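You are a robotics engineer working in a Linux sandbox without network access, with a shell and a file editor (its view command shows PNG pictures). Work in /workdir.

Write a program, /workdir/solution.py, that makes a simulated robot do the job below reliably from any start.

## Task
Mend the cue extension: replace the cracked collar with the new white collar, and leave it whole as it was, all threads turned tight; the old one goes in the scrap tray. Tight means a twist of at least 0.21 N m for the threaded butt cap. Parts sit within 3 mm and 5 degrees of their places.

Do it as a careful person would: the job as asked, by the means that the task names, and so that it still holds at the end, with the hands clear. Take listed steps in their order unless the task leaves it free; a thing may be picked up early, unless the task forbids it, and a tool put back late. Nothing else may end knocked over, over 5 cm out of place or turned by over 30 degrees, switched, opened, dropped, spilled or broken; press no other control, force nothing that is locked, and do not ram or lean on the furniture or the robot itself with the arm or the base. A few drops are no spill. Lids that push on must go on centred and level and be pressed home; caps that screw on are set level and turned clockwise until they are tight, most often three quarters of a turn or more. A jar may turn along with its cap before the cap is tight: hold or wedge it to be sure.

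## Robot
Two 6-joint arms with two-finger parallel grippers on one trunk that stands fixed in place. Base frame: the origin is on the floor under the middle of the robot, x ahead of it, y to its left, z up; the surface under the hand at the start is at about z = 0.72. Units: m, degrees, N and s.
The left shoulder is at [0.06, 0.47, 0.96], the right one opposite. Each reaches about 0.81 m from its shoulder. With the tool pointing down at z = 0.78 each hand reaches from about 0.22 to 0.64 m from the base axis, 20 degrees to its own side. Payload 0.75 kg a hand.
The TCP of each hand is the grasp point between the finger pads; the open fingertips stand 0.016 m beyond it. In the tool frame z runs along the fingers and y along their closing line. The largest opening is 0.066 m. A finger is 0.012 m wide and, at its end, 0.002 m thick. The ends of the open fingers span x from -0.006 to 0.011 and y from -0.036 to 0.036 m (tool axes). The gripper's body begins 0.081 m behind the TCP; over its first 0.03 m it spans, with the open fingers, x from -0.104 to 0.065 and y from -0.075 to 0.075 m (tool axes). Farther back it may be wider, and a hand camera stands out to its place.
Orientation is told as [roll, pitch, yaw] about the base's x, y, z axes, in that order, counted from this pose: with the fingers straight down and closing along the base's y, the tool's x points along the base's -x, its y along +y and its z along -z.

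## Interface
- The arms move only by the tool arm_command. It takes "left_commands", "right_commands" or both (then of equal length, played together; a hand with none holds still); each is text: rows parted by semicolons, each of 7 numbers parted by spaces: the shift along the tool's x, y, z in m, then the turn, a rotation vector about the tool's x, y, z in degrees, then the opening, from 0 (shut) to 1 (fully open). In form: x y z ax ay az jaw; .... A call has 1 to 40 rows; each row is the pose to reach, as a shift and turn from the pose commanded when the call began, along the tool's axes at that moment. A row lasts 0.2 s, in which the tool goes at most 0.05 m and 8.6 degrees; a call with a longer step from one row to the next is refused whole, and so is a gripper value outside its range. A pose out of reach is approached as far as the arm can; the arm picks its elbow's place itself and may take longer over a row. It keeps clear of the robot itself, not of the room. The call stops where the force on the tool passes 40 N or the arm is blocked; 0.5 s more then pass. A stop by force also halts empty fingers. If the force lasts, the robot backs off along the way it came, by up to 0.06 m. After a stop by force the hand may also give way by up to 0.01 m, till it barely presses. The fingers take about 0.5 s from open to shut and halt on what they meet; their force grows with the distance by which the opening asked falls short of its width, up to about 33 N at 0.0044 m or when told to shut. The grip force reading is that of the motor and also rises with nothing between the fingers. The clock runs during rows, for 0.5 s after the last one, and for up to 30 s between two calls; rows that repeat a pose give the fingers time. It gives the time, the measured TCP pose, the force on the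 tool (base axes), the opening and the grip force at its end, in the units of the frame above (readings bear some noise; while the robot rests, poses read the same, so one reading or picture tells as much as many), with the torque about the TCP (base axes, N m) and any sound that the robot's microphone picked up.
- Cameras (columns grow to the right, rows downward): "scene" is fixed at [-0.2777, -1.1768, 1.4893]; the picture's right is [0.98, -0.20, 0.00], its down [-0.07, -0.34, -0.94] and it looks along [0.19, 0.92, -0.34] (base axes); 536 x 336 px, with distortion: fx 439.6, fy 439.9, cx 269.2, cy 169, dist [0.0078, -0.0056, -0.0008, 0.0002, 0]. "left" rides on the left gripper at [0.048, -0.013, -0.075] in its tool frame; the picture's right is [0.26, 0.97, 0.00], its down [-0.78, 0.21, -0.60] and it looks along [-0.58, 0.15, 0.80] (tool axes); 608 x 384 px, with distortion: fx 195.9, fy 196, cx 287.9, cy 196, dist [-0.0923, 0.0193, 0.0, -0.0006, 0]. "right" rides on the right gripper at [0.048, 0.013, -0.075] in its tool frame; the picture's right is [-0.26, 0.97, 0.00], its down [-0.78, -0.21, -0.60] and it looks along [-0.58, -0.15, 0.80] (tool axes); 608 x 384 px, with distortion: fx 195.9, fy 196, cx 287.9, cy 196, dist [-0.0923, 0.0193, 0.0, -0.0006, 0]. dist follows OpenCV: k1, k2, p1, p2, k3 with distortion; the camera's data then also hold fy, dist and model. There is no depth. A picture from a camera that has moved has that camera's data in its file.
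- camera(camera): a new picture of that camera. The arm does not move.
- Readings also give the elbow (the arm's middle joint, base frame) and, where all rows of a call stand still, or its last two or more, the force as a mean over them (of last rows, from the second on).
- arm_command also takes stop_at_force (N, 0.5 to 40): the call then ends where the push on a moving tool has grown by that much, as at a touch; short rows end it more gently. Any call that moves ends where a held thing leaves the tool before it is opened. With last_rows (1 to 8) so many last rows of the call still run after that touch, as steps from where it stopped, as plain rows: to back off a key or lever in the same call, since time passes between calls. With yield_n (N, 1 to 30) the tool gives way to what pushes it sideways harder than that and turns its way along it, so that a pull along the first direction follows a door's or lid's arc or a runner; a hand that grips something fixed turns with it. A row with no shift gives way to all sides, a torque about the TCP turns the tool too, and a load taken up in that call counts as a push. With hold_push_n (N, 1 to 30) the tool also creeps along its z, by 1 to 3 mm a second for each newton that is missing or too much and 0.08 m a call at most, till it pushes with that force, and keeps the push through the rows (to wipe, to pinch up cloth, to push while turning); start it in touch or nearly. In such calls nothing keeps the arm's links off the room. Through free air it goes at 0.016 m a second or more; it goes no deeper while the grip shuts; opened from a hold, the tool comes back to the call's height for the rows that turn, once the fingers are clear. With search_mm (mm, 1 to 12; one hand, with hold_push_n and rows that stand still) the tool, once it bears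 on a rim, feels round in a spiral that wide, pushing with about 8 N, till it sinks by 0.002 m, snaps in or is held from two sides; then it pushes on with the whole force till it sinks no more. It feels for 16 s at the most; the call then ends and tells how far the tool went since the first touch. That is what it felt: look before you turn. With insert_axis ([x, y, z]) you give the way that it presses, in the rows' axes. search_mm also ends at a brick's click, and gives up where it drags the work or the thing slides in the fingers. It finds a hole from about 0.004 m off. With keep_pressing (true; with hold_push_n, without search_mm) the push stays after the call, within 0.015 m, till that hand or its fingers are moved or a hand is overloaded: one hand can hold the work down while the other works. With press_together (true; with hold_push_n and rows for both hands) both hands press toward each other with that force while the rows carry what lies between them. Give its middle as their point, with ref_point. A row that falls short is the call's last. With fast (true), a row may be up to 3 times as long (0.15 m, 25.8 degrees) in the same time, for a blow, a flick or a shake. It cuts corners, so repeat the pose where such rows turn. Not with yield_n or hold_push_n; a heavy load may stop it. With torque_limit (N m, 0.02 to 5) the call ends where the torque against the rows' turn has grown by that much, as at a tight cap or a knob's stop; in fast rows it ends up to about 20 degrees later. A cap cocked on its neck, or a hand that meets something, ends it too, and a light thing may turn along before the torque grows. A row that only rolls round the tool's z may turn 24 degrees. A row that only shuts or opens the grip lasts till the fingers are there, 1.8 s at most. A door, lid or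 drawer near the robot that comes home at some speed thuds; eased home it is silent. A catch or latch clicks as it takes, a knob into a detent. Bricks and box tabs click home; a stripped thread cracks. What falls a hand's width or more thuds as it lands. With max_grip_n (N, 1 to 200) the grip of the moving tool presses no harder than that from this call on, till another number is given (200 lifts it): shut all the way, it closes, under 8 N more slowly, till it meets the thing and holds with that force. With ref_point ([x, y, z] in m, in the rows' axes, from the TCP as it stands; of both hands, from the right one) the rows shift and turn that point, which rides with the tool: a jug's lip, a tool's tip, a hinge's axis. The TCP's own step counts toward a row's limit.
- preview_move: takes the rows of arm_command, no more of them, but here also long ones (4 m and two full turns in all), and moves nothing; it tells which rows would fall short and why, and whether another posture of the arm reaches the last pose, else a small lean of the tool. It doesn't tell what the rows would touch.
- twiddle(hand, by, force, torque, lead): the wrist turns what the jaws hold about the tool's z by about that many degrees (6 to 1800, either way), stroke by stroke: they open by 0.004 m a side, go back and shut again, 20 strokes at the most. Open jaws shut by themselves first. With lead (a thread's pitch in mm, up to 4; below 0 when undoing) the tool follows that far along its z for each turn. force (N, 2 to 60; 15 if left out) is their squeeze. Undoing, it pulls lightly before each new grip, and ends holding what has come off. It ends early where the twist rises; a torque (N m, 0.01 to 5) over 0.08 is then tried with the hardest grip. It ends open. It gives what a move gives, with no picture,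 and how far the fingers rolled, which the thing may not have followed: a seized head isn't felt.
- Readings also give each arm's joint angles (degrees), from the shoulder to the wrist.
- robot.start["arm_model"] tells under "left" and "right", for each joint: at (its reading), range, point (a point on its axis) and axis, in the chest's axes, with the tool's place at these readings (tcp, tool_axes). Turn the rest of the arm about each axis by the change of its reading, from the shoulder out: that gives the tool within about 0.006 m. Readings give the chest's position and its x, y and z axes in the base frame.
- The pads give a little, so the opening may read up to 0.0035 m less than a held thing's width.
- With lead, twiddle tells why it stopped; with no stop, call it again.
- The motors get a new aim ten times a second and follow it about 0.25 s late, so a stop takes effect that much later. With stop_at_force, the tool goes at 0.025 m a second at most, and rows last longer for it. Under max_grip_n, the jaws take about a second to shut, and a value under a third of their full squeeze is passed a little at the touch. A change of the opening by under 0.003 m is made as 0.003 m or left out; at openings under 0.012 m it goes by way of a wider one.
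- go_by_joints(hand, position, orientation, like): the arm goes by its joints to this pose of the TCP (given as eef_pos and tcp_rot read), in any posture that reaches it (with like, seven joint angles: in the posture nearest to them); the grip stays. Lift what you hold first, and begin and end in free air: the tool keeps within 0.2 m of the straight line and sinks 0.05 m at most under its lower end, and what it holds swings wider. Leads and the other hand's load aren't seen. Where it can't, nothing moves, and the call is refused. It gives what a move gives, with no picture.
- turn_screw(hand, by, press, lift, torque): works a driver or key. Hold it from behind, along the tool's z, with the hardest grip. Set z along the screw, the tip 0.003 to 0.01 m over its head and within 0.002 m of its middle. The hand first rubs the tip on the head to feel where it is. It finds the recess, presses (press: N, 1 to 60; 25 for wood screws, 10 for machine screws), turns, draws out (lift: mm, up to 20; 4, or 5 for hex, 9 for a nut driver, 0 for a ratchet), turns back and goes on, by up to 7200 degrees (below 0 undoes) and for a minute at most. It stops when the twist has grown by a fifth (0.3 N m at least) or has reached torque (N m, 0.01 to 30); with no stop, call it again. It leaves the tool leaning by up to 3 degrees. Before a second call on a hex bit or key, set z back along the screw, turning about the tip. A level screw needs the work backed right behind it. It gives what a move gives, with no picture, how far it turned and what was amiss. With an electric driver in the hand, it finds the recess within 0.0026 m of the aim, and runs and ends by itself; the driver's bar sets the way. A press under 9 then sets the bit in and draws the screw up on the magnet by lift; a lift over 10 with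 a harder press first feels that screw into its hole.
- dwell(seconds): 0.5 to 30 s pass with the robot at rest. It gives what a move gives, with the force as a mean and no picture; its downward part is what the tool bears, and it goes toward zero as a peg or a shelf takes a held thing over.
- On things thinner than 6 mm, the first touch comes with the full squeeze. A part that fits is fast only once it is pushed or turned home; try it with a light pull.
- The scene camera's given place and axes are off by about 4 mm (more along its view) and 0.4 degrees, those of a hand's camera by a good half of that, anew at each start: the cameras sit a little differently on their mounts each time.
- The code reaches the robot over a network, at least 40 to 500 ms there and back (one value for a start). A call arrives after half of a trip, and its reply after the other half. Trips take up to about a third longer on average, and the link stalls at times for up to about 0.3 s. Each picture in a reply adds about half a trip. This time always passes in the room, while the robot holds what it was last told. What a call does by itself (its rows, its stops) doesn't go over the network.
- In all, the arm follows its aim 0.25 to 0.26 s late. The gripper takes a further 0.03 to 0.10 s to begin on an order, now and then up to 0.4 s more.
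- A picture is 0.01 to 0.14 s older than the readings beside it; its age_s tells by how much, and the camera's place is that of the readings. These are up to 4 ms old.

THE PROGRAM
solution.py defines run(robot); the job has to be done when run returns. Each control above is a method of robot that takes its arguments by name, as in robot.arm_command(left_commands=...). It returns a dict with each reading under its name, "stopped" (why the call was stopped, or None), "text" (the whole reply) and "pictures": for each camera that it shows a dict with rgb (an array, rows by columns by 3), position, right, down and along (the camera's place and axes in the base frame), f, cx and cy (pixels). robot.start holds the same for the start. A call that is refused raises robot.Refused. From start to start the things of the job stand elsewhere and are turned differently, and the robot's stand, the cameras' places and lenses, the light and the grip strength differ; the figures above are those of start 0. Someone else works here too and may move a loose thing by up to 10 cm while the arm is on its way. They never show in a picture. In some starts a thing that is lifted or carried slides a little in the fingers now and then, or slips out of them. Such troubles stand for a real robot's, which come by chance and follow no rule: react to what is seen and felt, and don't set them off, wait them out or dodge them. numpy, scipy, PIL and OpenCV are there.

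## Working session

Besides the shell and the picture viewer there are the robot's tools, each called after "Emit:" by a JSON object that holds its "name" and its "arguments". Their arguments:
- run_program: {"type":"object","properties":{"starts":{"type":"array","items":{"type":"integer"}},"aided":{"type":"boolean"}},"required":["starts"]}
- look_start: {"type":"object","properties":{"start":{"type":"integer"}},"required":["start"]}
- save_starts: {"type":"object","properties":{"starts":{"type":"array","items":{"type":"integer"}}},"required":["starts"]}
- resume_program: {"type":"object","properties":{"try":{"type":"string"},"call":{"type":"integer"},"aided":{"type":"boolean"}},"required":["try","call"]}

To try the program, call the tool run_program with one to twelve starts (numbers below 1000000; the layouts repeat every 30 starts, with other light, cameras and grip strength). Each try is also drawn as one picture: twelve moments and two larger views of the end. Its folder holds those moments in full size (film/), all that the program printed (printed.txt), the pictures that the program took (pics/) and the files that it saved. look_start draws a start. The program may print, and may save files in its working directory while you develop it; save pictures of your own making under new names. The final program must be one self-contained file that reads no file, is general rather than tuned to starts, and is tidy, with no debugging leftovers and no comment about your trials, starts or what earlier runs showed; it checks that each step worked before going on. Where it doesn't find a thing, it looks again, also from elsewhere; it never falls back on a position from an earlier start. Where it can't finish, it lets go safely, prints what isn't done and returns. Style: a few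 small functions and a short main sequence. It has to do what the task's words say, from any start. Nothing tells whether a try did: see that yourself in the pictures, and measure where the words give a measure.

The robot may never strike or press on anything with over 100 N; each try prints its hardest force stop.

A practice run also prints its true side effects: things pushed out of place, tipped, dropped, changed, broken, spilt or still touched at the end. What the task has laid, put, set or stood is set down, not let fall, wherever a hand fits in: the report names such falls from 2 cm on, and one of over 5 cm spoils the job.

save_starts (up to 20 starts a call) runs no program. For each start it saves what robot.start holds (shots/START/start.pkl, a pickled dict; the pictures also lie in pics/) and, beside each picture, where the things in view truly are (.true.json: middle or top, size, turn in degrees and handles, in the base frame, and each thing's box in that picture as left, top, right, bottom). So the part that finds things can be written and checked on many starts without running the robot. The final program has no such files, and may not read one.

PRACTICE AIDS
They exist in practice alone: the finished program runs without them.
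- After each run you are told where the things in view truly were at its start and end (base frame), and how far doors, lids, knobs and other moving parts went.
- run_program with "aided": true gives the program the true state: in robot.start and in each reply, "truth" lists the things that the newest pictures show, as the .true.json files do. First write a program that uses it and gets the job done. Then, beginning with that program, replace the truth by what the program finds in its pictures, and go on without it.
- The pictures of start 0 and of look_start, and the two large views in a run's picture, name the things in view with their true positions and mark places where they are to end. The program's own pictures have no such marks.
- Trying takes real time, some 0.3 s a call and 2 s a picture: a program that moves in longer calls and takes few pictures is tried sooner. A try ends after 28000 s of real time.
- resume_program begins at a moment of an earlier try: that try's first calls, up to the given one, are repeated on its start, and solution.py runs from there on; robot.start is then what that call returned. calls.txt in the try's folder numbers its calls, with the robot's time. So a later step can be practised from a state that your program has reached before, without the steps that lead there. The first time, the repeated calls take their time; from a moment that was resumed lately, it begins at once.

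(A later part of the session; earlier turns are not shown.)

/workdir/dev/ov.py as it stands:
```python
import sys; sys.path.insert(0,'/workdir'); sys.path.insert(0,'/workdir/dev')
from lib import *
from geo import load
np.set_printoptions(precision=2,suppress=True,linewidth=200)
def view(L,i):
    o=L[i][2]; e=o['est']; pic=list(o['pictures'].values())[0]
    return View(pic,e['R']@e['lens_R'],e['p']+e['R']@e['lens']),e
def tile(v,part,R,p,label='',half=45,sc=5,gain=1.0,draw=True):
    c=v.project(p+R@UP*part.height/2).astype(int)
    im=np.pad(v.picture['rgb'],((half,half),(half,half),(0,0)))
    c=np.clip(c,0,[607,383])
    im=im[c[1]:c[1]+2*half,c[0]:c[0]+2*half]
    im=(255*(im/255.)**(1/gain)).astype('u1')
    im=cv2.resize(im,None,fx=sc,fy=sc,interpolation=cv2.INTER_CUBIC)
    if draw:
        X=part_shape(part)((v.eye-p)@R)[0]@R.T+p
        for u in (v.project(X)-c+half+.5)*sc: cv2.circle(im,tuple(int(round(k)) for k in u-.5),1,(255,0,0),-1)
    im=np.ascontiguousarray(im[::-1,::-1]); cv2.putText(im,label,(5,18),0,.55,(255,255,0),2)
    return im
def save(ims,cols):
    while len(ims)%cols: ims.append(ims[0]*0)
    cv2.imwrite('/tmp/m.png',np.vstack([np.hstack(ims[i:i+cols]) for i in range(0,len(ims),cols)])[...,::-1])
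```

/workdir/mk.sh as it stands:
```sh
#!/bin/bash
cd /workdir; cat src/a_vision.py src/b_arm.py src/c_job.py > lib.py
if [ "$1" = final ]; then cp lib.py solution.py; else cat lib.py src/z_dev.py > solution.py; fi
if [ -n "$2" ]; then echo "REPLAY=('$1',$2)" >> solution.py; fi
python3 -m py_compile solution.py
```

```bash
cd /workdir; sed -n 330,600p src/c_job.py; cat src/z_dev.py; cat dev/an.py; ls -la runs/015_start50; cat runs/015_start50/printed.txt | tail -30
```

```text
        for ways in (finishers, [(arm, self.lean)]):
            for spot in spots:
                if any(self.approach(*way, part, spot) is not None for way in ways):
                    R = self.approach(arm, self.lean, part, spot)
                    if R is not None:
                        return spot, R
        return None

    # ------------------------------------------------------------ handling

    def take(self, part):
        """Lift the part from where it stands; true if it can go to its last place as it is held."""
        place = self.places[part]
        arm, lean, R, suits = self.way_to(part)
        if arm is not self.arm:
            self.use(arm)
            self.hover(place)
            R = self.approach(arm, lean, part, self.find(part))
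            if R is None or arm is not self.arm:
                raise Mishap("the %s has to be taken another way" % part.name)
        if part is CAP and self.on_rod(place):
            self.unscrew()
        else:
            self.grasp(part, R)
        self.lean = lean
        if self.on_rod(place):
            self.rise(step=0.008)
        else:
            p, R = arm.pose()
            arm.move((p + 0.03 * UP, R), step=0.01)
        self.check_hold(self.look())
        return suits

    def grasp(self, part, R, pad=PAD):
        """Come down round the part, measuring it on the way, and shut the fingers."""
        arm = self.arm

        def pose(lift=0.0):
            place = self.places[part]
            if part in self.stack:
                place = self.rod(part.seat - 0.0005)
            return place + (part.bite + lift) * UP - R @ pad, R

        if arm.jaw != OPEN:
            arm.open()
        if np.linalg.norm(arm.pose()[0] - pose()[0]) > 0.015:
            self.travel(*pose(part.height - part.bite + 0.012))
            self.measure(part)
            arm.move(pose(), step=0.01)
        self.measure(part)
        arm.settle(*pose())
        if np.linalg.norm(arm.pose()[0] - pose()[0]) > 0.004:
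            raise Mishap("the hand does not get to the %s" % part.name)
        self.stack.discard(part)
        self.fast.discard(part)
        p, axes = arm.pose()
        self.offset = axes.T @ (pose()[0] + R @ pad - part.bite * UP - p) * [1, 0, 1]
        arm.shut(12 if part is BUMPER and not self.on_rod(self.places[part]) else 200)
        self.held = part
        if arm.width > 2 * part.radius + 0.004:
            self.release()
            raise Mishap("the fingers shut on more than the %s" % part.name)

    def release(self):
        self.places[self.held] = self.held_place()
        self.held = None
        self.arm.open()

    def set_down(self, place, R):
        """Lower the held part and let go; false if something keeps it from getting down."""
        self.travel(*self.carrying(place + 0.025 * UP, R))
        self.arm.lower_until_touch(*self.carrying(place, R))
        if self.held_place()[2] > place[2] + 0.016:
            return False
        self.release()
        return True

    def park(self):
        """Set the held part on bare table, where it can be taken again for its last place."""
        while spot := self.parking(self.usable):
            view = self.look_at(spot[0])
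            self.check_hold(view)
            bare = self.parking(self.usable & (view.room()[::3, ::3].ravel() > 0.038))
            if bare and apart(bare[0], spot[0]) < 0.08:
                spot = bare
                if self.set_down(*spot):
                    return
            self.usable &= apart(SPOTS, spot[0]) > 0.03
        raise GiveUp("there is no room for the %s" % self.held.name)

    def lay_in_tray(self):
        self.find_tray()
        self.check_hold(self.look())
        target = self.tray_place(self.arm, self.lean)
        if not (target and self.set_down(*target)):
            self.park()

    def slide_on(self):
        """Bring the held part over the rod's end and down to where it rests."""
        part, arm = self.held, self.arm
        self.travel(*self.carrying(self.rod(CLEAR)))
        self.places[part], arm.heard = self.rod(part.seat), ""
        for gap in (0.008, 0.003):
            self.check_hold(self.look(at_vise=True))
            arm.settle(*self.carrying(self.rod(ROD_TOP + gap)), across=0.0005, upright=0.002)
        arm.move(self.carrying(self.rod(ROD_TOP - 0.008)), step=0.003, pressing=True)
        if self.held_place()[2] > ROD_TOP - 0.003:
            arm.send([[0] * 6] * 3, hold_push_n=8, search_mm=5, insert_axis=list(-arm.pose()[1][2]))
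        if self.held_place()[2] > ROD_TOP - 0.002:
            raise Mishap("the %s missed the rod" % part.name)
        lowest = ROD_TOP - PALM / np.cos(np.radians(self.lean)) - part.bite
        rest = max(part.seat + (0.004 if part is CAP else -0.001), lowest)
        arm.move(self.carrying(self.rod(rest)), step=0.008, pressing=True)
        self.release()

    def press_home(self):
        """Press the bumper with the shut fingertips, ever harder, until it snaps in."""
        arm = self.arm
        R = arm.eased(self.rod(CLEAR + 0.02), hand_axes(arm.facing(self.rod(0))))
        p = self.rod(BUMPER.seat + BUMPER.height + 0.002) - R @ PAD
        self.travel(p + 0.012 * UP, R)
        self.look(at_vise=True)
        arm.shut(holding=False)
        arm.settle(p + 0.008 * UP, R)
        arm.lower_until_touch(p, R)
        for force in range(8, 45, 4):
            if "snap" in arm.heard or arm.push > 32:
                break
            arm.follow(list(np.linspace(arm.aim, arm.pushing(force), 4)), pressing=True)
        arm.relax()
        arm.move((p + 0.012 * UP, R))
        arm.open()
        if "snap" in arm.heard or self.measure(BUMPER)[2] < BUMPER.seat + 0.0005:
            self.fast.add(BUMPER)

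    def grasp_cap(self, wrist):
        """Take the cap on the wrist's axis, with the wrist rolled to that angle."""
        arm, over = self.arm, self.rod(CAP.seat + 0.024)
        if self.held:
            self.release()
        else:
            self.travel(over, arm.eased(over, hand_axes(arm.facing(over))))
        if arm.jaw != OPEN:
            arm.open()
        arm.roll(wrist)
        self.lean = 0
        self.grasp(CAP, arm.eased(over, hand_axes(bearing(-arm.pose()[1][:, 0]))), ROLL_AXIS)

    def unscrew(self):
        """Undo the cap stroke by stroke until it follows a light pull."""
        for _ in range(10):
            self.grasp_cap(-ROLL_END)
            self.arm.roll(ROLL_END)
            p, R = self.arm.pose()
            self.arm.move((p + 0.009 * UP, R), step=0.004, pressing=True)
            if self.arm.pose()[0][2] > p[2] + 0.003:
                return
        raise GiveUp("the butt cap does not come off")

    def screw_down(self):
        """Run the cap down its thread, then tighten it in small steps."""
        arm = self.arm
        for _ in range(9):
            self.grasp_cap(ROLL_END)
            p, R = arm.pose()
            arm.move((p - 0.002 * UP, R), pressing=True)
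            while arm.roll(-ROLL_END, step=4, torque_limit=0.12):
                if self.tighten():
                    self.release()
                    if self.measure(CAP)[2] < CAP.seat + 0.001:
                        self.fast.add(CAP)
                    return
        raise Mishap("the butt cap does not get tight")

    def tighten(self):
        """Turn on a degree at a time while the cap resists; true once the twist is reached."""
        arm = self.arm
        for step in range(25):
            arm.roll(arm.wrist() - 1)
            if arm.twist > TIGHT:
                return True
            if step > 6 and arm.twist < 0.12 or arm.wrist() < -ROLL_END - 4:
                break
        return arm.twist > 0.8 * TIGHT

    def recover(self):
        """Empty the hand after a mishap: leave a part on the rod, or else set it down."""
        if self.held and self.arm.holding:
            place = self.held_place()
            if apart(place, self.rod(0)) < 0.01 and place[2] < ROD_TOP - 0.002:
                self.release()
            else:
                self.park()
        elif self.held:
            self.release()
        elif self.arm and self.arm.jaw < OPEN:
            self.arm.open()

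    # ------------------------------------------------------------ steps
    # Each looks first, and returns true only when it sees that its work is done.

    def take_off(self, part):
        if not self.on_rod(self.find(part)):
            return True
        self.take(part)
        self.park()
        return False

    def scrap(self, part):
        place = self.find(part)
        self.find_tray()
        if self.in_tray(place):
            return True
        if self.take(part):
            self.lay_in_tray()
        else:
            self.park()
        return False

    def put_on(self, part):
        place = self.find(part)
        if self.on_rod(place):
            if place[2] < part.seat + 0.006 and (part in self.fast or part not in (CAP, BUMPER)):
                return True
            if part is CAP and place[2] < part.seat + 0.012:
                self.screw_down()
                return False
            if part is BUMPER and place[2] < part.seat + 0.006:
                self.press_home()
                return False
        if self.take(part):
            self.slide_on()
        else:
            self.park()
        return False

    def persist(self, step, *arguments):
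        for _ in range(10):
            try:
                self.recover()
                if step(*arguments):
                    return
            except Mishap as mishap:
                print("Trying again:", mishap)
        raise GiveUp("it failed again and again")

    def finish(self):
        """Let go of anything still held and take the hands away."""
        for action in (self.recover, self.rest):
            try:
                action()
            except (Mishap, GiveUp) as trouble:
                print("While clearing the hands:", trouble)


def run(robot):
    job = Job(robot)
    steps = [("find the things", job.survey)]
    steps += [("take off the " + part.name, job.take_off, part) for part in UPPER_PARTS]
    steps += [("scrap the cracked collar", job.scrap, OLD_COLLAR)]
    steps += [("put on the " + part.name, job.put_on, part)
              for part in (NEW_COLLAR, *reversed(UPPER_PARTS))]
    try:
        while steps:
            job.persist(*steps[0][1:])
            steps.pop(0)
        print("The cue extension is mended.")
    except (GiveUp, robot.Refused) as reason:
        print("Stopped: %s. Not done: %s." % (reason, "; ".join(step[0] for step in steps)))
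    job.finish()


# ======== dev wrapper ========
import pickle, os, time
np.set_printoptions(precision=2,suppress=True,linewidth=200)
LOG=[]; REPLAY=None
class Logged:
    def __init__(s,robot):
        s.r=robot; s.Refused=robot.Refused; s.old=[]
        if REPLAY:
            s.old=pickle.load(open('/workdir/runs/%s/log.pkl'%REPLAY[0],'rb'))[:REPLAY[1]+1]
        s.start=s.old[0][2] if s.old else robot.start; LOG.append(('start',{},s.start))
    def __getattr__(s,name):
        def call(**k):
            if len(LOG)<len(s.old):
                assert s.old[len(LOG)][0]==name,('replay differs',len(LOG)); out=s.old[len(LOG)][2]
            else: out=getattr(s.r,name)(**k)
            LOG.append((name,k,out))
            if out.get('stopped') or 'search_mm' in k: P('  STOP',(out.get('stopped') or '')[:110],[l for l in out['text'].split('\n') if 'since the first' in l])
            if out.get('heard'): P('  HEARD',out['heard'])
            return out
        return call
def _truth(part):
    key={'butt cap':'cap','blue ring':'blue','brass weight':'brass','red sleeve':'sleeve','silver ring':'silver'}.get(part.name,part.name)
    r=[t for t in (LOG[-1][2].get('truth') or []) if key in t['name']]
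    return ' TRUE %s t%s'%(np.array(r[0]['centre'])*1e3-[0,0,720+part.height*500],r[0]['tilt']) if r else ''
def _hook(cls,name,before=None,after=None):
    f=getattr(cls,name)
    def g(s,*a,**k):
        m=before(s,*a,**k) if before else None
        r=f(s,*a,**k)
        if after: after(s,r,m,*a,**k)
        return r
    setattr(cls,name,g)
_print=print; TR=[]
def P(*a): TR.append(' '.join(map(str,('#%d'%(len(LOG)-1),*a))))
def print(*a): P('SAYS',*a); _print(TR[-1][:150])
def _est(s,v):
    p,R=s.pose(); LOG[-1][2]['est']=dict(p=p,R=R,lens=s.lens,lens_R=s.lens_axes,width=s.width)
_hook(Arm,'look',after=lambda s,r,m:_est(s,r))
_hook(Arm,'correct',before=lambda s,*a:s.pose(),after=lambda s,r,m,v,*a:(_est(s,v),LOG[-1][2].update(jump=((s.pose()[0]-m[0])*1e3,np.degrees(turn_of(s.pose()[1]@m[1].T)))),np.linalg.norm(s.pose()[0]-m[0])>.002 and P('  jump',*LOG[-1][2]['jump'])))
_hook(Arm,'find_lens',after=lambda s,r,m:P('lens',s.side,r,s.lens*1e3))
_hook(Arm,'settle',before=lambda s,*a,**k:len(LOG),after=lambda s,r,m,p,R,**k:P('  settle x%d'%(len(LOG)-m),(s.pose()[0]-p)*1e3))
_hook(Arm,'move',after=lambda s,r,m,*a,**k:(k.get('pressing') or np.linalg.norm(s.pose()[0]-a[-1][0])>.008) and P('  press' if k.get('pressing') else '  FAR','z %.1f'%(s.pose()[0][2]*1e3),(s.pose()[0]-a[-1][0])*1e3,'F',s.push))
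_hook(Arm,'shut',after=lambda s,r,m,*a,**k:P('  shut',s.width))
_hook(Arm,'roll',after=lambda s,r,m,to,**k:s.holding and P('  roll %.0f q6 %.1f T %.2f'%(to,s.wrist(),s.twist),r))
for _n in ('take_off','scrap','put_on'): _hook(Job,_n,before=lambda s,part,_n=_n:P(_n.upper(),part.name))
for _n in ('park','lay_in_tray','slide_on','press_home','screw_down','unscrew','calibrate'): _hook(Job,_n,before=lambda s,_n=_n:P(_n,s.arm.side,'lean %.1f'%s.lean))
_hook(Job,'set_vise',after=lambda s,r,m,v:P('vise',r and (s.vise[1]*1e3,bearing(s.vise[0][:,0]))))
_hook(Job,'find_tray',after=lambda s,r,m:P(' tray',s.tray[1]*1e3,bearing(s.tray[0][:,0]).round()))
_S=[0,0]
_hook(View,'likeness',after=lambda s,r,m,*a:_S.__setitem__(0,r.max()))
_hook(View,'fit',after=lambda s,r,m,*a:_S.__setitem__(1,r[2]))
_Q=[]
_hook(View,'pinpoint',after=lambda s,r,m,*a:_Q.append((r[1],*_S)))
_hook(Job,'spot',before=lambda *a:_Q.clear(),after=lambda s,r,m,v,part,e:P(' spot',None if r is None else r*1e3,'%.2f %.2f'%max(_Q)[1:],_truth(part)))
_hook(Job,'measure',after=lambda s,r,m,part:P(' measure',r*1e3,'%.2f %.2f'%tuple(_S),_truth(part)))
_hook(Job,'check_hold',after=lambda s,r,m,v:P(' hold',s.offset*1e3,'lean %.1f'%s.lean,'%.2f'%_S[1],'at',s.held_place()*1e3,_truth(s.held)))
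_hook(Job,'grasp',after=lambda s,r,m,part,R,*a:P(' grasped',s.offset*1e3,'q',np.degrees(s.arm.q).round()))
_hook(Arm,'follow',after=lambda s,r,m,path,pressing=False:pressing and s.jaw==0 and not s.holding and P('  bear',s.pose()[0]*1e3,LOG[-1][2][s.side+'_ft_force']))
_hook(Job,'look',after=lambda s,r,m,at_vise=False:at_vise and _S[1]<.6 and P('  vise share %.2f'%_S[1]))
_run=run
def run(robot):
    L=Logged(robot)
    try: _run(L)
    finally: pickle.dump(LOG,open('log.pkl','wb')); open('trace.txt','w').write('\n'.join(TR)+'\n')
import sys,re,os,glob
import numpy as np
def nums(s): return np.array(re.findall(r'-?\d+\.?\d*',s),float)
for d in sorted(sum((glob.glob('/workdir/runs/'+a+'*') for a in sys.argv[1:]),[])):
    f=d+'/trace.txt' if os.path.exists(d+'/trace.txt') else d+'/printed.txt'
    print('==',os.path.basename(d)); step=''; seen={}; last=None; searches=0
    for l in open(f):
        l=l.rstrip(); w=l.split(); why=None
        if len(w)<2: continue
        if w[1] in('TAKE_OFF','SCRAP','PUT_ON'):
            step=' '.join(w[1:]); seen[step]=seen.get(step,0)+1; last=None
            if seen[step]>(3 if 'PUT_ON b' in step or 'SCRAP' in step else 2): why=1
        elif 'since the first' in l or 'STOP None' in l or 'STOP  [' in l: searches+=1; why=np.linalg.norm(nums(l.split('touch:')[-1])[:2])>.002 if 'touch:' in l else 0
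        elif 'STOP' in l: why='torque grew' not in l
        elif 'HEARD' in l: why=not('pop' in l or 'snap' in l)
        elif 'SAYS' in l or not l.startswith('#'): why=1
        elif w[1]=='lens': why='False' in l
        elif w[1]=='vise' and 'share' in l: why=float(w[-1])<.42
        elif w[1]=='jump': why=step and np.linalg.norm(nums(l.split('jump')[1])[:3])>4
        elif w[1]=='FAR': why=np.linalg.norm(nums(l.split('[')[1])[:3])>16
        elif w[1]=='spot':
            s=nums(l.split(']')[1].split('TRUE')[0]) if 'None' not in l else None
            why=(s is None and step) or (s is not None and s.sum()<1.4)
        elif w[1]=='measure':
            s=nums(l.split(']')[1].split('TRUE')[0]); z=nums(l.split('[')[1])[2]; why=s[0]<.6 or s[1]<.56 or (z<20 and abs(z)>4.5)
        elif w[1]=='grasped': last=nums(l.split('[')[1])[:3]
        elif w[1]=='hold':
            o=nums(l.split('[')[1])[:3]; sh=nums(l.split(']')[1])[1]
            why=sh<.62 or (last is not None and np.abs(o-last).max()>3.2) or (len(w[-1])>1 and w[-1][0]=='t' and float(w[-1][1:])>2); last=o
        elif w[1]=='settle': why=np.linalg.norm(nums(l.split('[')[1])[:2])>1.6
        elif w[1]=='press': why=abs(float(w[-1]))>26
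        if why: print(' ',step[:16],'|',l[:170])
    print('  searches',searches)
total 1248
drwxr-xr-x  4 agent agent    4096 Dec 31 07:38 .
drwxr-xr-x 25 agent agent    4096 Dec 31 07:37 ..
-rw-r--r--  1 agent agent    5384 Jan  1  1970 calls.txt
drwxr-xr-x  2 agent agent    4096 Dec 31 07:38 film
-rw-r--r--  1 agent agent 1064914 Jan  1  1970 film.png
drwxr-xr-x  2 agent agent    4096 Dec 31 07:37 pics
-rw-r--r--  1 agent agent  126235 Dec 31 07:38 prev.pkl
-rw-r--r--  1 agent agent    1041 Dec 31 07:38 printed.txt
-rw-r--r--  1 agent agent   54551 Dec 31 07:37 solution.py
[0.21989303 0.10012975 0.        ] 10 -19.06818136247614 left hand would fall short: row 12, 13, 14, 15, 16, 17, 18, 19, 20, 21, 22 (row 12: the arm would meet the robot's body; short by 0.004 m and 0.0 degrees; no clear posture reaches the last pose from here; it does with the tool turned by [-2.0, 29.0, -6.0] degrees about the base axes)
[ 0.25793499 -0.10566926  0.        ] 28 8.01009577604843 left hand would fall short: row 1, 18, 19, 20, 21, 22 (row 1: the arm would meet the other arm; short by 0.035 m and 11.0 degrees; no clear posture reaches the last pose from here; it does with the tool turned by [-6.0, 12.0, -7.0] degrees about the base axes)
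[0.22275707 0.28998293 0.        ] 0 0.0 left hand would fall short: row 14, 15, 16, 17, 18, 19, 20, 21, 22 (row 14: the arm would meet the robot's body; short by 0.012 m and 0.0 degrees; no clear posture reaches the last pose from here; it does with the tool turned by [1.0, 15.0, 0.0] degrees about the base axes)
[0.29005835 0.02581255 0.        ] 16 0.0 every row is in reach
```

```bash
cd /workdir; cat /tmp/sil.py; cat dev/ed.py; cat dev/bench.py | head -60
```

```text
import sys; sys.path.insert(0,'/workdir/dev')
from ov import *
import pickle,re,glob,os
def nums(s): return np.array(re.findall(r'-?\d+\.?\d*',s.replace('float64','')),float)
ims=[]
for d in sorted(glob.glob('/workdir/runs/01[34]*')):
    L=pickle.load(open(d+'/log.pkl','rb')); f=d+'/trace.txt' if os.path.exists(d+'/trace.txt') else d+'/printed.txt'
    for l in open(f):
        w=l.split()
        if len(w)<3 or not l.startswith('#'): continue
        if w[1]=='vise' and 'array' in l: rod=nums(l.split('vise')[1])[:3]/1e3
        if w[1] in('TAKE_OFF','SCRAP','PUT_ON'): name=' '.join(w[2:])
        if w[1]=='spot' and 'None' not in l and name in('silver ring','white collar','cracked collar') and nums(l.split('[')[1])[2]>30:
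            v,e=view(L,int(w[0][1:])); o=[]
            for half in (.0015,.001,.0005):
                pl=rod+lattice(span(half,.0005),span(half,.0005),np.arange(.05,.08,.001)); sc=v.likeness(TRIM,pl)
                o.append('%.0f %.2f (hi %.2f)'%(pl[sc.argmax(),2]*1e3,sc.max(),sc[pl[:,2]>.06].max()))
            p,q=v.pinpoint(TRIM,rod+lattice(*ON_AXIS,np.arange(.05,.08,.001)))
            print(d[-2:],w[0],name,o,(p-rod)*1e3,'%.2f'%q); ims.append(tile(v,TRIM,LEVEL,rod+.063*UP,name[:5]+w[0],35,3))
save(ims,8)
def sub(f,a,b,n=1):
    s=open(f).read(); assert s.count(a)>=1,(f,a)
    if n==1: assert s.count(a)==1,(f,a,s.count(a))
    open(f,'w').write(s.replace(a,b))
A,B,C,D=['/workdir/src/'+n for n in ('a_vision.py','b_arm.py','c_job.py','z_dev.py')]
import sys; sys.path.insert(0,'/workdir/dev')
from ov import *
import pickle,re,glob,time,os
ALL=(*UPPER_PARTS,OLD_COLLAR,NEW_COLLAR)
KEY={'butt cap':'butt cap','blue ring':'blue','brass weight':'brass','red sleeve':'sleeve','silver ring':'silver'}
def nums(s): return np.array(re.findall(r'-?\d+\.?\d*',s.replace('float64','')),float)
Q=[]; _p=View.pinpoint
def pp(s,part,places): r=_p(s,part,places); Q.append(r); return r
View.pinpoint=pp
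rng=np.random.default_rng(0); out=[]; IMS=[]; ABS={}
for d in sorted(sum((glob.glob('/workdir/runs/'+a+'*') for a in sys.argv[1:]),[])):
    L=pickle.load(open(d+'/log.pkl','rb')); f=d+'/trace.txt' if os.path.exists(d+'/trace.txt') else d+'/printed.txt'
    class Rb: start=L[0][2]
    j=Job(Rb); part=NEW_COLLAR; T={}; n=0
    rod=np.array([t for t in L[0][2]['truth'] if 'sleeve' in t['name'] or 'cap' in t['name'] or 'bumper' in t['name']][0]['centre'])*FLAT
    for l in open(f):
        w=l.split()
        if len(w)<3 or not l.startswith('#'): continue
        i=int(w[0][1:])
        while n<=i:
            for t in L[n][2].get('truth') or []:
                for p in ALL:
                    if KEY.get(p.name,p.name) in t['name']: T[p]=(np.array(t['centre'])-(TABLE+p.height/2)*UP,t['tilt'])
            n+=1
        if w[1]=='vise' and 'array' in l: v=nums(l.split('vise')[1]); j.vise=turn(UP*np.radians(v[3])),v[:3]/1e3
        if w[1] in('TAKE_OFF','SCRAP','PUT_ON'): part=[p for p in ALL if p.name==' '.join(w[2:])][0]
        if w[1] not in('spot','measure') or part not in T: continue
        off=j.vise[1]-rod; j.places={p:T[p][0]+off for p in T}; true=j.places[part]; v,e=view(L,i); Q.clear()
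        if w[1]=='spot':
            if j.on_rod(true) and 'None' not in l:
                order=[NEW_COLLAR,*reversed(UPPER_PARTS)]; nxt=order[(order.index(part) if part in order else 0)+1:][:1]
                if nxt:
                    pl,q=_p(v,nxt[0],j.rod(0)+lattice(*ON_AXIS,np.arange(nxt[0].seat-.003,ROD_TOP+.002,.001))); ABS.setdefault(nxt[0].name,[]).append((round(q,2),round((pl[2]-nxt[0].seat)*1e3)))
            r=j.spot(v,part,true); tq=max([q for p,q in Q if apart(p,true)<.025]+[0]); fq=max([q for p,q in Q if apart(p,true)>=.025]+[0])
            for p,q in Q:
                if apart(p,true)>=.025 and q>.72: IMS.append((q,tile(v,part,LEVEL,p,'%s %d %s %.2f'%(d[-2:],i,part.name[:4],q),30,3)))
            out.append(('spot',d[-11:],i,part.name,j.on_rod(true),tq,fq,r is not None and apart(r,true)<.025,r is not None and apart(r,true)>=.025,0 if r is None else (r[2]-true[2])*1e3,'None' not in l,apart(v.eye,true)))
        else:
            old=nums(l.split('[')[1])[:3]/1e3; place=old*FLAT+true[2]*UP+rng.uniform(-.003,.003,3)
            r,q=v.pinpoint(part,j.rod(place[2])+lattice(*ON_AXIS,span(.006,.0005)) if j.on_rod(true) else place+NEARBY)
            out.append(('measure',d[-11:],i,part.name,j.on_rod(true),q,(r[2]-true[2])*1e3,(old[2]-true[2])*1e3))
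IMS.sort(key=lambda t:-t[0]); save([t[1] for t in IMS[:54]],9)
pickle.dump(out,open('/tmp/bench.pkl','wb'))
for p in ALL:
    for rodded in (0,1):
        S=[o for o in out if o[0]=='spot' and o[3]==p.name and o[4]==rodded]; M=[o for o in out if o[0]=='measure' and o[3]==p.name and o[4]==rodded]
        if S and M: print('%-14s rod%d spot n%d ok%d false%d tq %s fq %s dz %s | measure n%d q %s dz %s old %s'%(p.name,rodded,len(S),sum(o[7] for o in S),sum(o[8] for o in S),np.percentile([o[5] for o in S if o[5]],[0,20,50]),np.percentile([o[6] for o in S],[50,90,100]),np.percentile([o[9] for o in S],[0,100]).round(),len(M),np.percentile([o[5] for o in M],[0,50]),np.percentile([o[6] for o in M],[0,50,100]).round(1),np.percentile([o[7] for o in M],[0,50,100]).round(1)))
for k in ABS: print('absent',k,[(float(a),b) for a,b in sorted(ABS[k])[-4:]])
for o in out:
    if o[0]=='spot' and (o[8] or not o[7] and o[-1]<.12): print(o[1:5],'%.2f %.2f'%o[5:7],'FALSE' if o[8] else 'miss','%.2f'%o[-1])
```

```bash
cd /workdir; ./mk.sh; sed -i "s/^ims=\[\]/ims=[]; name=''/" /tmp/sil.py; python3 /tmp/sil.py 2>&1 | tail -50
```

```text
30 #207 silver ring ['66 0.74 (hi 0.74)', '66 0.74 (hi 0.74)', '63 0.73 (hi 0.73)'] [-1.64 -0.55 65.86] 0.76
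30 #213 silver ring ['58 0.73 (hi 0.72)', '64 0.72 (hi 0.72)', '64 0.72 (hi 0.72)'] [-0.    0.38 61.4 ] 0.75
30 #237 cracked collar ['54 0.82 (hi 0.74)', '54 0.82 (hi 0.66)', '52 0.81 (hi 0.53)'] [-1.95 -1.44 58.93] 0.83
30 #336 white collar ['56 0.80 (hi 0.75)', '51 0.80 (hi 0.67)', '53 0.77 (hi 0.57)'] [-2.22 -1.24 59.98] 0.80
30 #372 silver ring ['63 0.74 (hi 0.74)', '63 0.73 (hi 0.73)', '60 0.73 (hi 0.73)'] [-0.65 -1.03 63.65] 0.69
45 #206 silver ring ['61 0.63 (hi 0.63)', '65 0.63 (hi 0.63)', '64 0.59 (hi 0.59)'] [ 0.54 -0.5  61.68] 0.69
45 #229 cracked collar ['57 0.87 (hi 0.77)', '55 0.86 (hi 0.71)', '53 0.86 (hi 0.58)'] [-2.2  -1.58 60.48] 0.86
45 #407 white collar ['58 0.89 (hi 0.83)', '52 0.85 (hi 0.76)', '53 0.84 (hi 0.67)'] [-2.01 -1.65 61.22] 0.88
45 #447 silver ring ['63 0.65 (hi 0.65)', '60 0.64 (hi 0.64)', '60 0.62 (hi 0.62)'] [-2.07 -1.72 66.1 ] 0.68
53 #212 silver ring ['54 0.81 (hi 0.81)', '62 0.81 (hi 0.81)', '60 0.80 (hi 0.80)'] [ 0.19 -0.05 61.51] 0.87
53 #235 cracked collar ['52 0.76 (hi 0.73)', '52 0.76 (hi 0.64)', '52 0.76 (hi 0.56)'] [-1.67  1.07 58.16] 0.79
53 #250 cracked collar ['53 0.76 (hi 0.73)', '52 0.75 (hi 0.68)', '50 0.74 (hi 0.53)'] [-1.85  1.3  59.03] 0.81
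59 #196 silver ring ['65 0.65 (hi 0.65)', '65 0.65 (hi 0.65)', '59 0.62 (hi 0.61)'] [-1.14 -1.45 65.78] 0.69
59 #219 cracked collar ['56 0.80 (hi 0.70)', '53 0.79 (hi 0.68)', '55 0.78 (hi 0.64)'] [-2.29 -1.22 60.35] 0.86
59 #331 white collar ['59 0.82 (hi 0.81)', '57 0.82 (hi 0.74)', '54 0.81 (hi 0.62)'] [-2.61 -1.38 62.33] 0.84
59 #386 silver ring ['62 0.66 (hi 0.66)', '62 0.66 (hi 0.66)', '62 0.62 (hi 0.62)'] [-0.43 -1.25 62.95] 0.70
34 #204 silver ring ['59 0.80 (hi 0.76)', '59 0.80 (hi 0.76)', '59 0.80 (hi 0.76)'] [-0.55 -0.08 62.8 ] 0.85
34 #230 cracked collar ['54 0.76 (hi 0.66)', '52 0.74 (hi 0.59)', '53 0.74 (hi 0.43)'] [-2.08  1.35 59.12] 0.78
34 #330 white collar ['56 0.79 (hi 0.71)', '55 0.79 (hi 0.62)', '53 0.78 (hi 0.47)'] [-1.71  1.91 60.32] 0.81
50 #207 silver ring ['64 0.69 (hi 0.69)', '64 0.69 (hi 0.69)', '64 0.63 (hi 0.63)'] [-1.14 -1.03 65.01] 0.62
50 #239 cracked collar ['55 0.82 (hi 0.80)', '55 0.82 (hi 0.75)', '55 0.82 (hi 0.60)'] [-1.51 -1.74 59.98] 0.88
83 #253 silver ring ['63 0.85 (hi 0.85)', '63 0.85 (hi 0.85)', '61 0.83 (hi 0.83)'] [-0.33  0.25 62.19] 0.91
83 #277 cracked collar ['58 0.79 (hi 0.64)', '57 0.76 (hi 0.50)', '54 0.74 (hi 0.41)'] [-2.1   1.1  58.59] 0.79
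83 #288 cracked collar ['53 0.76 (hi 0.64)', '53 0.76 (hi 0.55)', '50 0.76 (hi 0.45)'] [-1.82  0.93 57.27] 0.79
83 #303 cracked collar ['57 0.79 (hi 0.64)', '56 0.77 (hi 0.47)', '53 0.75 (hi 0.44)'] [-2.07  1.12 58.84] 0.80
83 #415 white collar ['55 0.79 (hi 0.68)', '54 0.79 (hi 0.49)', '51 0.75 (hi 0.40)'] [-2.23  0.85 58.7 ] 0.82
83 #466 silver ring ['60 0.81 (hi 0.81)', '60 0.81 (hi 0.81)', '58 0.78 (hi 0.76)'] [-1.19  0.83 62.87] 0.79
89 #186 silver ring ['64 0.63 (hi 0.63)', '62 0.61 (hi 0.61)', '63 0.60 (hi 0.60)'] [-0.25 -1.42 64.55] 0.64
89 #219 cracked collar ['58 0.79 (hi 0.67)', '57 0.79 (hi 0.65)', '52 0.78 (hi 0.59)'] [-2.78 -1.22 61.65] 0.83
89 #342 white collar ['55 0.80 (hi 0.73)', '55 0.80 (hi 0.70)', '54 0.78 (hi 0.67)'] [-2.67 -0.87 61.83] 0.82
89 #376 silver ring ['64 0.61 (hi 0.61)', '64 0.61 (hi 0.61)', '64 0.59 (hi 0.59)'] [-2.45 -1.52 67.66] 0.60
```

Emit:
{"name": "run_program", "arguments": {"starts": [113,44,64,80], "aided": true}}

```text
start 113: the program ran to its end; ended at 1147 s after 638 calls; force stops 0; side effects: none; picture: runs/016_start113/film.png
truly, at the start (base frame, m): white collar middle [0.49, 0.212, 0.729], turned 5.0 degrees; silver trim ring middle [0.515, 0.11, 0.788], turned -90.0 degrees; red wooden sleeve middle [0.515, 0.11, 0.807], turned -90.0 degrees; brass balance weight middle [0.515, 0.11, 0.828], turned -90.0 degrees; blue inlay ring middle [0.515, 0.11, 0.84], turned -90.0 degrees; threaded butt cap middle [0.515, 0.11, 0.855], turned -90.0 degrees; push-on bumper middle [0.515, 0.11, 0.876], turned -90.0 degrees; cracked collar middle [0.515, 0.11, 0.774], turned -90.0 degrees; scrap tray top [0.555, -0.05, 0.724], turned -90.0 degrees; orange scrap tray middle [0.555, -0.05,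 0.732], turned -90.0 degrees; red tape gun middle [0.464, 0.515, 0.749], turned 0.0 degrees
truly, at the end (base frame, m): white collar middle [0.515, 0.11, 0.774], turned -1.0 degrees; silver trim ring middle [0.515, 0.11, 0.788], turned -71.0 degrees; red wooden sleeve middle [0.515, 0.11, 0.807], turned -68.0 degrees; brass balance weight middle [0.515, 0.11, 0.828], turned -76.0 degrees; blue inlay ring middle [0.515, 0.11, 0.84], turned -106.0 degrees; threaded butt cap middle [0.515, 0.11, 0.855], turned -103.0 degrees; push-on bumper middle [0.515, 0.11, 0.876], turned -86.0 degrees; cracked collar middle [0.557, -0.045, 0.733], turned -143.0 degrees; scrap tray top [0.555, -0.05, 0.724], turned -90.0 degrees; red tape gun middle [0.464, 0.515, 0.749], turned 0.0 degrees
truly, parts that move: brown carton right top flap turns from 90 (shut) to 0 (open) degrees: -0 at the start, -0 to -0 on the way, -0 at the end
#637 SAYS The cue extension is mended.

start 44: the program ran to its end; ended at 883 s after 653 calls; force stops 0; side effects: none; picture: runs/016_start44/film.png
truly, at the start (base frame, m): white collar middle [0.395, 0.138, 0.729], turned 110.0 degrees; silver trim ring middle [0.465, 0.06, 0.788], turned -90.0 degrees; red wooden sleeve middle [0.465, 0.06, 0.807], turned -90.0 degrees; brass balance weight middle [0.465, 0.06, 0.828], turned -90.0 degrees; blue inlay ring middle [0.465, 0.06, 0.84], turned -90.0 degrees; threaded butt cap middle [0.465, 0.06, 0.855], turned -90.0 degrees; cracked collar middle [0.465, 0.06, 0.774], turned -90.0 degrees; scrap tray top [0.505, -0.1, 0.724], turned -90.0 degrees; orange scrap tray middle [0.505, -0.1, 0.732], turned -90.0 degrees; red tape gun middle [0.414, 0.465, 0.749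], turned 0.0 degrees; cue extension leaflet middle [0.704, 0.156, 0.853], turned -100.0 degrees
truly, at the end (base frame, m): white collar middle [0.465, 0.06, 0.774], turned 134.0 degrees; silver trim ring middle [0.464, 0.06, 0.788], turned -82.0 degrees; red wooden sleeve middle [0.465, 0.06, 0.807], turned -81.0 degrees; brass balance weight middle [0.465, 0.06, 0.828], turned -83.0 degrees; blue inlay ring middle [0.465, 0.06, 0.84], turned -89.0 degrees; threaded butt cap middle [0.465, 0.06, 0.855], turned -117.0 degrees; push-on bumper middle [0.465, 0.06, 0.876], turned -161.0 degrees; cracked collar middle [0.506, -0.095, 0.733], turned -116.0 degrees; scrap tray top [0.505, -0.1, 0.724], turned -90.0 degrees; red tape gun middle [0.414, 0.465, 0.749], turned 0.0 degrees
truly, parts that move: brown carton right top flap turns from 90 (shut) to 0 (open) degrees: -0 at the start, -0 to -0 on the way, -0 at the end
#595 SAYS Trying again: the bumper is not where it was
#652 SAYS The cue extension is mended.

start 64: the program ran to its end; ended at 879 s after 631 calls; force stops 0; side effects: none; picture: runs/016_start64/film.png
truly, at the start (base frame, m): white collar middle [0.519, 0.235, 0.729], turned 131.0 degrees; silver trim ring middle [0.415, 0.06, 0.788], turned -90.0 degrees; red wooden sleeve middle [0.415, 0.06, 0.807], turned -90.0 degrees; brass balance weight middle [0.415, 0.06, 0.828], turned -90.0 degrees; blue inlay ring middle [0.415, 0.06, 0.84], turned -90.0 degrees; threaded butt cap middle [0.415, 0.06, 0.855], turned -90.0 degrees; push-on bumper middle [0.415, 0.06, 0.876], turned -90.0 degrees; cracked collar middle [0.415, 0.06, 0.774], turned -90.0 degrees; scrap tray top [0.455, -0.1, 0.724], turned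 -90.0 degrees; orange scrap tray middle [0.455, -0.1, 0.732], turned -90.0 degrees; red tape gun middle [0.364, 0.465, 0.749], turned 0.0 degrees; cue extension leaflet middle [0.697, 0.195, 0.853], turned -92.0 degrees
truly, at the end (base frame, m): white collar middle [0.415, 0.06, 0.774], turned 110.0 degrees; silver trim ring middle [0.415, 0.06, 0.788], turned -86.0 degrees; red wooden sleeve middle [0.415, 0.06, 0.807], turned -86.0 degrees; brass balance weight middle [0.415, 0.06, 0.828], turned -85.0 degrees; blue inlay ring middle [0.415, 0.06, 0.84], turned -88.0 degrees; threaded butt cap middle [0.415, 0.06, 0.855], turned -123.0 degrees; push-on bumper middle [0.415, 0.06, 0.876], turned -90.0 degrees
#96 SAYS Trying again: the hand does not get to the butt cap
#630 SAYS The cue extension is mended.

start 80: the program ran to its end; ended at 896 s after 654 calls; force stops 0; side effects: none; picture: runs/016_start80/film.png
truly, at the start (base frame, m): white collar middle [0.33, 0.18, 0.729], turned 67.0 degrees; silver trim ring middle [0.415, -0.04, 0.788], turned -90.0 degrees; red wooden sleeve middle [0.415, -0.04, 0.807], turned -90.0 degrees; cracked collar middle [0.415, -0.04, 0.774], turned -90.0 degrees; scrap tray top [0.455, -0.2, 0.724], turned -90.0 degrees; orange scrap tray middle [0.455, -0.2, 0.732], turned -90.0 degrees; red tape gun middle [0.364, 0.365, 0.749], turned 0.0 degrees
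truly, at the end (base frame, m): white collar middle [0.415, -0.04, 0.774], turned 53.0 degrees; silver trim ring middle [0.415, -0.04, 0.788], turned -92.0 degrees; red wooden sleeve middle [0.415, -0.04, 0.807], turned -92.0 degrees; brass balance weight middle [0.415, -0.04, 0.828], turned -93.0 degrees; blue inlay ring middle [0.415, -0.04, 0.84], turned -89.0 degrees; threaded butt cap middle [0.415, -0.04, 0.855], turned -123.0 degrees; push-on bumper middle [0.415, -0.04, 0.876], turned -90.0 degrees; cracked collar middle [0.463, -0.194, 0.733], turned -107.0 degrees; scrap tray top [0.455, -0.2, 0.724], turned -90.0 degrees; red tape gun middle [0.364, 0.365, 0.749], turned 0.0 degrees; orange scrap tray middle [0.455, -0.2, 0.732], turned -90.0 degrees; brown carton back bottom flap middle [0.316, 0.59, 0.731], turned to 0.0 degrees (shut 90.0, open 0.0); brown carton back wall middle [0.405, 0.59, 0.731], turned to 178.0 degrees (shut 90.0, open 0.0)
truly, parts that move: brown carton right bottom flap turns from 90 (shut) to 0 (open) degrees: -0 at the start, -0 to -0 on the way, -0 at the end; brown carton back bottom flap turns from 90 (shut) to 0 (open) degrees: 0 at the start, 0 to 0 on the way, 0 at the end; brown carton right wall turns from 90 (shut) to 0 (open) degrees: 2 at the start, 2 to 2 on the way, 2 at the end; brown carton back wall turns from 90 (shut) to 0 (open) degrees: 178 at the start, 178 to 178 on the way, 178 at the end; brown carton right top flap turns from 90 (shut) to 0 (open) degrees: -0 at the start, -0 to -0 on the way, -0 at the end; brown carton back top flap turns from 90 (shut) to 0 (open) degrees: 0 at the start, 0 to 0 on the way, 0 at the end
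#66 SAYS Trying again: the hand does not get to the butt cap
#285 SAYS Trying again: the vise is not in view
#653 SAYS The cue extension is mended.
```

```bash
cd /workdir; python3 dev/an.py 016
```

```text
== 016_start113
   | #10   vise share 0.16
  TAKE_OFF butt ca | #106   settle x8 [-1.72  0.36 -0.93]
  TAKE_OFF butt ca | #112  hold [ 0.73  0.05 19.96] lean 0.0 0.86 at [511.41 129.28 178.56]  TRUE [513. 110. 183.] t4
  SCRAP cracked co | #237   jump [-2.06 16.18  1.65] [-0.6   1.58  0.23]
  SCRAP cracked co | #237   vise share 0.30
  SCRAP cracked co | #291  hold [ 6.26 -0.19 21.3 ] lean 10.0 0.75 at [559.4  -27.41 177.51]  TRUE [564. -49. 175.] t12
  PUT_ON red sleev | #412  spot [511.56 130.25  75.22] 0.73 0.66  TRUE [515. 110.  73.] t0
  PUT_ON brass wei | #444   STOP  ['the left tool went since the first touch: [0.0018, -0.0019, -0.0029]']
  PUT_ON butt cap | #504  hold [ 3.57  0.14 20.23] lean 0.0 0.89 at [514.55 130.42 173.3 ]  TRUE [515. 112. 177.] t5
  PUT_ON butt cap | #506  hold [ 3.58  0.12 20.19] lean 0.0 0.86 at [513.87 129.39 165.05]  TRUE [514. 111. 167.] t5
  PUT_ON bumper | #637 SAYS The cue extension is mended.
  searches 2
== 016_start44
   | #10   vise share 0.16
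  SCRAP cracked co | #239   jump [1.65 4.54 0.96] [ 0.59 -0.31 -4.  ]
  SCRAP cracked co | #239   vise share 0.17
  SCRAP cracked co | #243   vise share 0.23
  SCRAP cracked co | #275   FAR z 179.8 [ -4.54  -3.94 -15.22] F -2.0
  PUT_ON butt cap | #488  hold [ 4.69  0.21 19.99] lean 0.0 0.82 at [466.52  61.79 176.76]  TRUE [464.  58. 180.] t3
  PUT_ON bumper | #595 SAYS Trying again: the bumper is not where it was
  PUT_ON bumper | #650 PUT_ON bumper
  PUT_ON bumper | #652 SAYS The cue extension is mended.
  searches 1
== 016_start64
   | #8   vise share 0.12
   | #10   vise share 0.18
   | #12   vise share 0.05
  TAKE_OFF butt ca | #96 SAYS Trying again: the hand does not get to the butt cap
  TAKE_OFF butt ca | #123 TAKE_OFF butt cap
  SCRAP cracked co | #266   jump [ 9.56 11.75 -0.9 ] [ 0.35  2.56 -6.88]
  SCRAP cracked co | #266   vise share 0.20
  SCRAP cracked co | #268   jump [4.82 3.2  1.31] [0.15 0.03 0.11]
  SCRAP cracked co | #270   jump [-3.47 -2.84 -2.52] [-0.47  0.09 -0.12]
  PUT_ON bumper | #630 SAYS The cue extension is mended.
  searches 0
== 016_start80
   | #9   vise share 0.19
  TAKE_OFF butt ca | #66 SAYS Trying again: the hand does not get to the butt cap
  TAKE_OFF butt ca | #126 TAKE_OFF butt cap
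  TAKE_OFF blue ri | #144   settle x8 [-1.08 -2.   -1.86]
  TAKE_OFF silver  | #219  spot [421.66 -28.08  65.17] 0.70 0.64  TRUE [415. -40.  63.] t0
  PUT_ON white col | #281   jump [ 3.27  9.02 -1.4 ] [-1.42 -2.19  3.65]
  PUT_ON white col | #281   vise share 0.17
  PUT_ON white col | #283   vise share 0.24
  PUT_ON white col | #285 SAYS Trying again: the vise is not in view
  PUT_ON white col | #287   FAR z 177.2 [  1.93  -1.29 -17.78] F -0.6
  PUT_ON white col | #293   vise share 0.16
  PUT_ON white col | #322 PUT_ON white collar
  PUT_ON white col | #364 PUT_ON white collar
  PUT_ON bumper | #653 SAYS The cue extension is mended.
  searches 1
```

View /workdir/runs/016_start64/film.png

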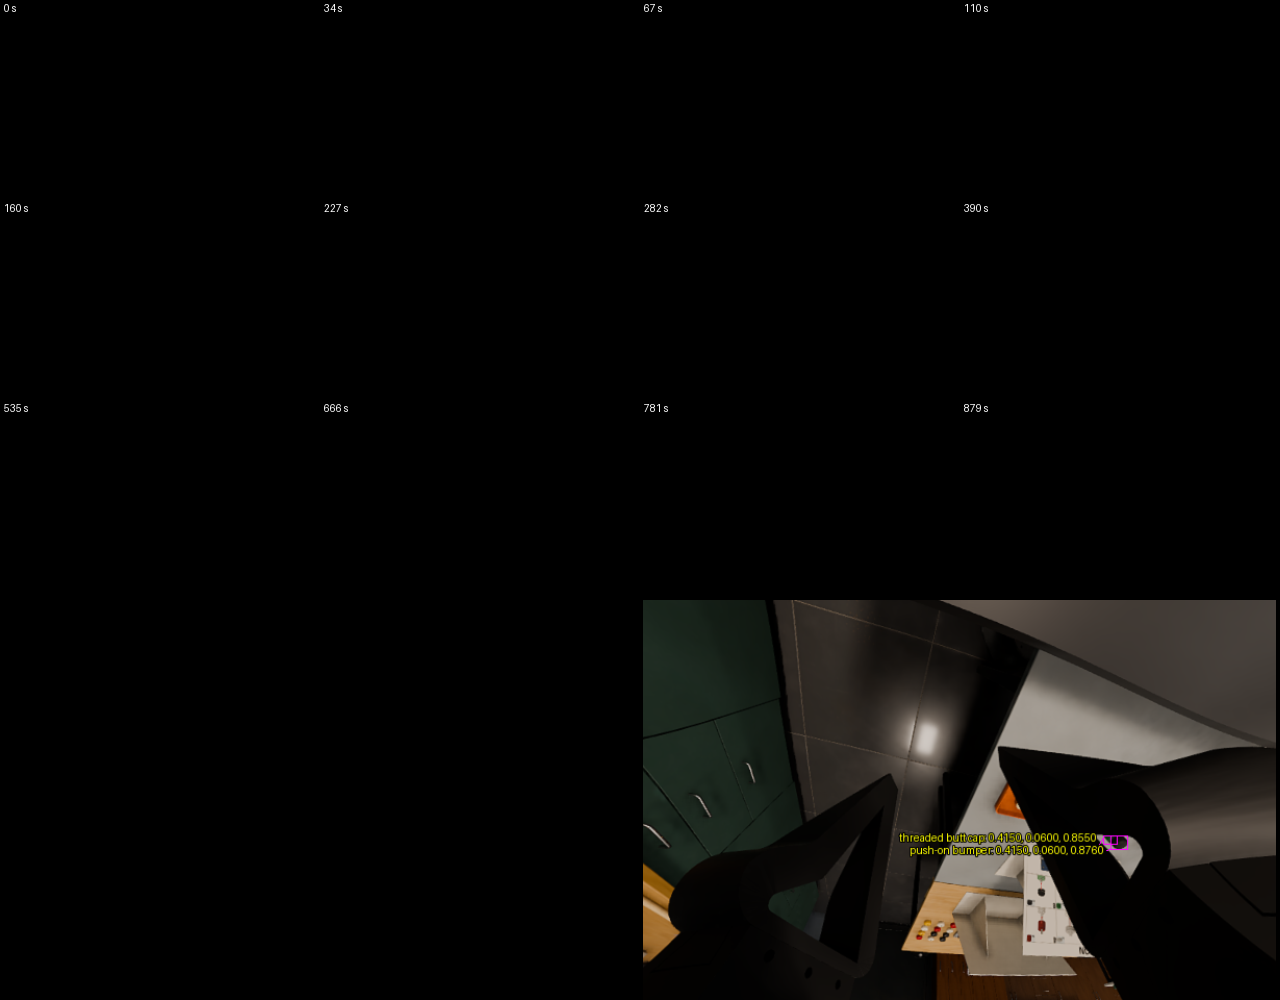

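```bash
cd /workdir; awk '{n=substr($1,2)+0} n>=55 && n<=125' runs/016_start64/trace.txt | cut -c1-170; echo; awk '{n=substr($1,2)+0} n>=48 && n<=80' runs/016_start80/trace.txt | cut -c1-170
```

```text
#56   vise share 0.57
#56  measure [428.58  75.03 124.69] 0.92 0.82  TRUE [415.  60. 126.] t0
#57   settle x1 [-0.4  -0.67  0.12]
#58   shut 0.0296
#58  grasped [-0.06 -0.   20.12] q [  51.   45.   58.   -5.   78. -160.]
#59   roll 160 q6 159.6 T -0.01 False
#60   press z 146.2 [-0.29  0.19 -8.8 ] F -18.8
#64   vise share 0.60
#64  measure [428.85  74.85 126.29] 0.91 0.84  TRUE [415.  60. 127.] t0
#66   settle x2 [-0.75 -0.12 -1.2 ]
#67   shut 0.03
#67  grasped [ 0.56 -0.   18.8 ] q [  51.   45.   57.   -5.   78. -160.]
#68   roll 160 q6 159.2 T -0.04 False
#69   press z 145.5 [-0.58  0.39 -8.5 ] F -21.7
#73  measure [429.01  74.96 127.22] 0.87 0.80  TRUE [415.  60. 128.] t0
#81   settle x8 [0.87 1.01 0.38]
#82   shut 0.0303
#82  grasped [-0.19  0.   20.38] q [  51.   45.   57.   -5.   78. -160.]
#83   roll 160 q6 159.4 T -0.05 False
#84   press z 149.0 [-0.25  0.06 -8.95] F -12.3
#88  measure [428.8   74.84 128.25] 0.88 0.70  TRUE [415.  60. 129.] t0
#96   settle x8 [-1.16  0.52 -3.98]
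#96 SAYS Trying again: the hand does not get to the butt cap
#96 TAKE_OFF butt cap
#100  spot [428.75  75.41 128.36] 0.86 0.70  TRUE [415.  60. 129.] t0
#100 unscrew left lean 0.0
#104  measure [428.96  74.73 128.38] 0.88 0.73  TRUE [415.  60. 129.] t0
#107   settle x3 [-0.22 -0.41  0.33]
#108   shut 0.0303
#108  grasped [-0.04 -0.   20.33] q [  51.   45.   57.   -5.   79. -160.]
#109   roll 160 q6 160.0 T 0.05 False
#110   press z 154.9 [ 0.13  0.35 -2.92] F -6.2
#112   roll 0 q6 0.3 T 0.01 False
#113  hold [-1.03  0.17 21.68] lean 0.0 0.88 at [429.48  74.41 173.8 ]  TRUE [417.  59. 177.] t0
#113 park left lean 0.0
#115  hold [-1.21  0.19 21.95] lean 0.0 0.86 at [399.67 163.79 178.83]  TRUE [378. 146. 181.] t0
#119   press z 24.8 [-0.87 -0.63 -0.15] F 3.2
#120   press z 20.2 [-0.3   0.68 -0.77] F 2.9
#121   press z 19.7 [-0.28  0.18  2.74] F 10.8
#123 TAKE_OFF butt cap

#49  measure [422.35 -27.53 123.55] 0.83 0.77  TRUE [415. -40. 125.] t0
#51   settle x2 [ 0.7   0.18 -0.67]
#52   shut 0.0309
#52  grasped [-0.7  -0.   20.28] q [ 51.  47.  55.  -1.  76. 159.]
#53   roll 160 q6 159.5 T -0.03 False
#54   press z 144.5 [-0.2  -0.03 -8.8 ] F -13.7
#58  measure [422.9  -27.29 124.63] 0.84 0.86  TRUE [415. -40. 126.] t0
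#66   settle x8 [-0.89 -1.14 -5.15]
#66 SAYS Trying again: the hand does not get to the butt cap
#66 TAKE_OFF butt cap
#70  spot [422.46 -27.39 125.  ] 0.87 0.82  TRUE [415. -40. 126.] t0
#70 unscrew right lean 0.0
#74  measure [422.46 -27.77 124.56] 0.85 0.79  TRUE [415. -40. 126.] t0
#78   settle x4 [ 0.09 -0.05  1.09]
#79   shut 0.0309
#79  grasped [ 0.05 -0.   21.09] q [ 52.  47.  54.  -1.  77. 160.]
#80   roll 160 q6 159.3 T -0.07 False
```

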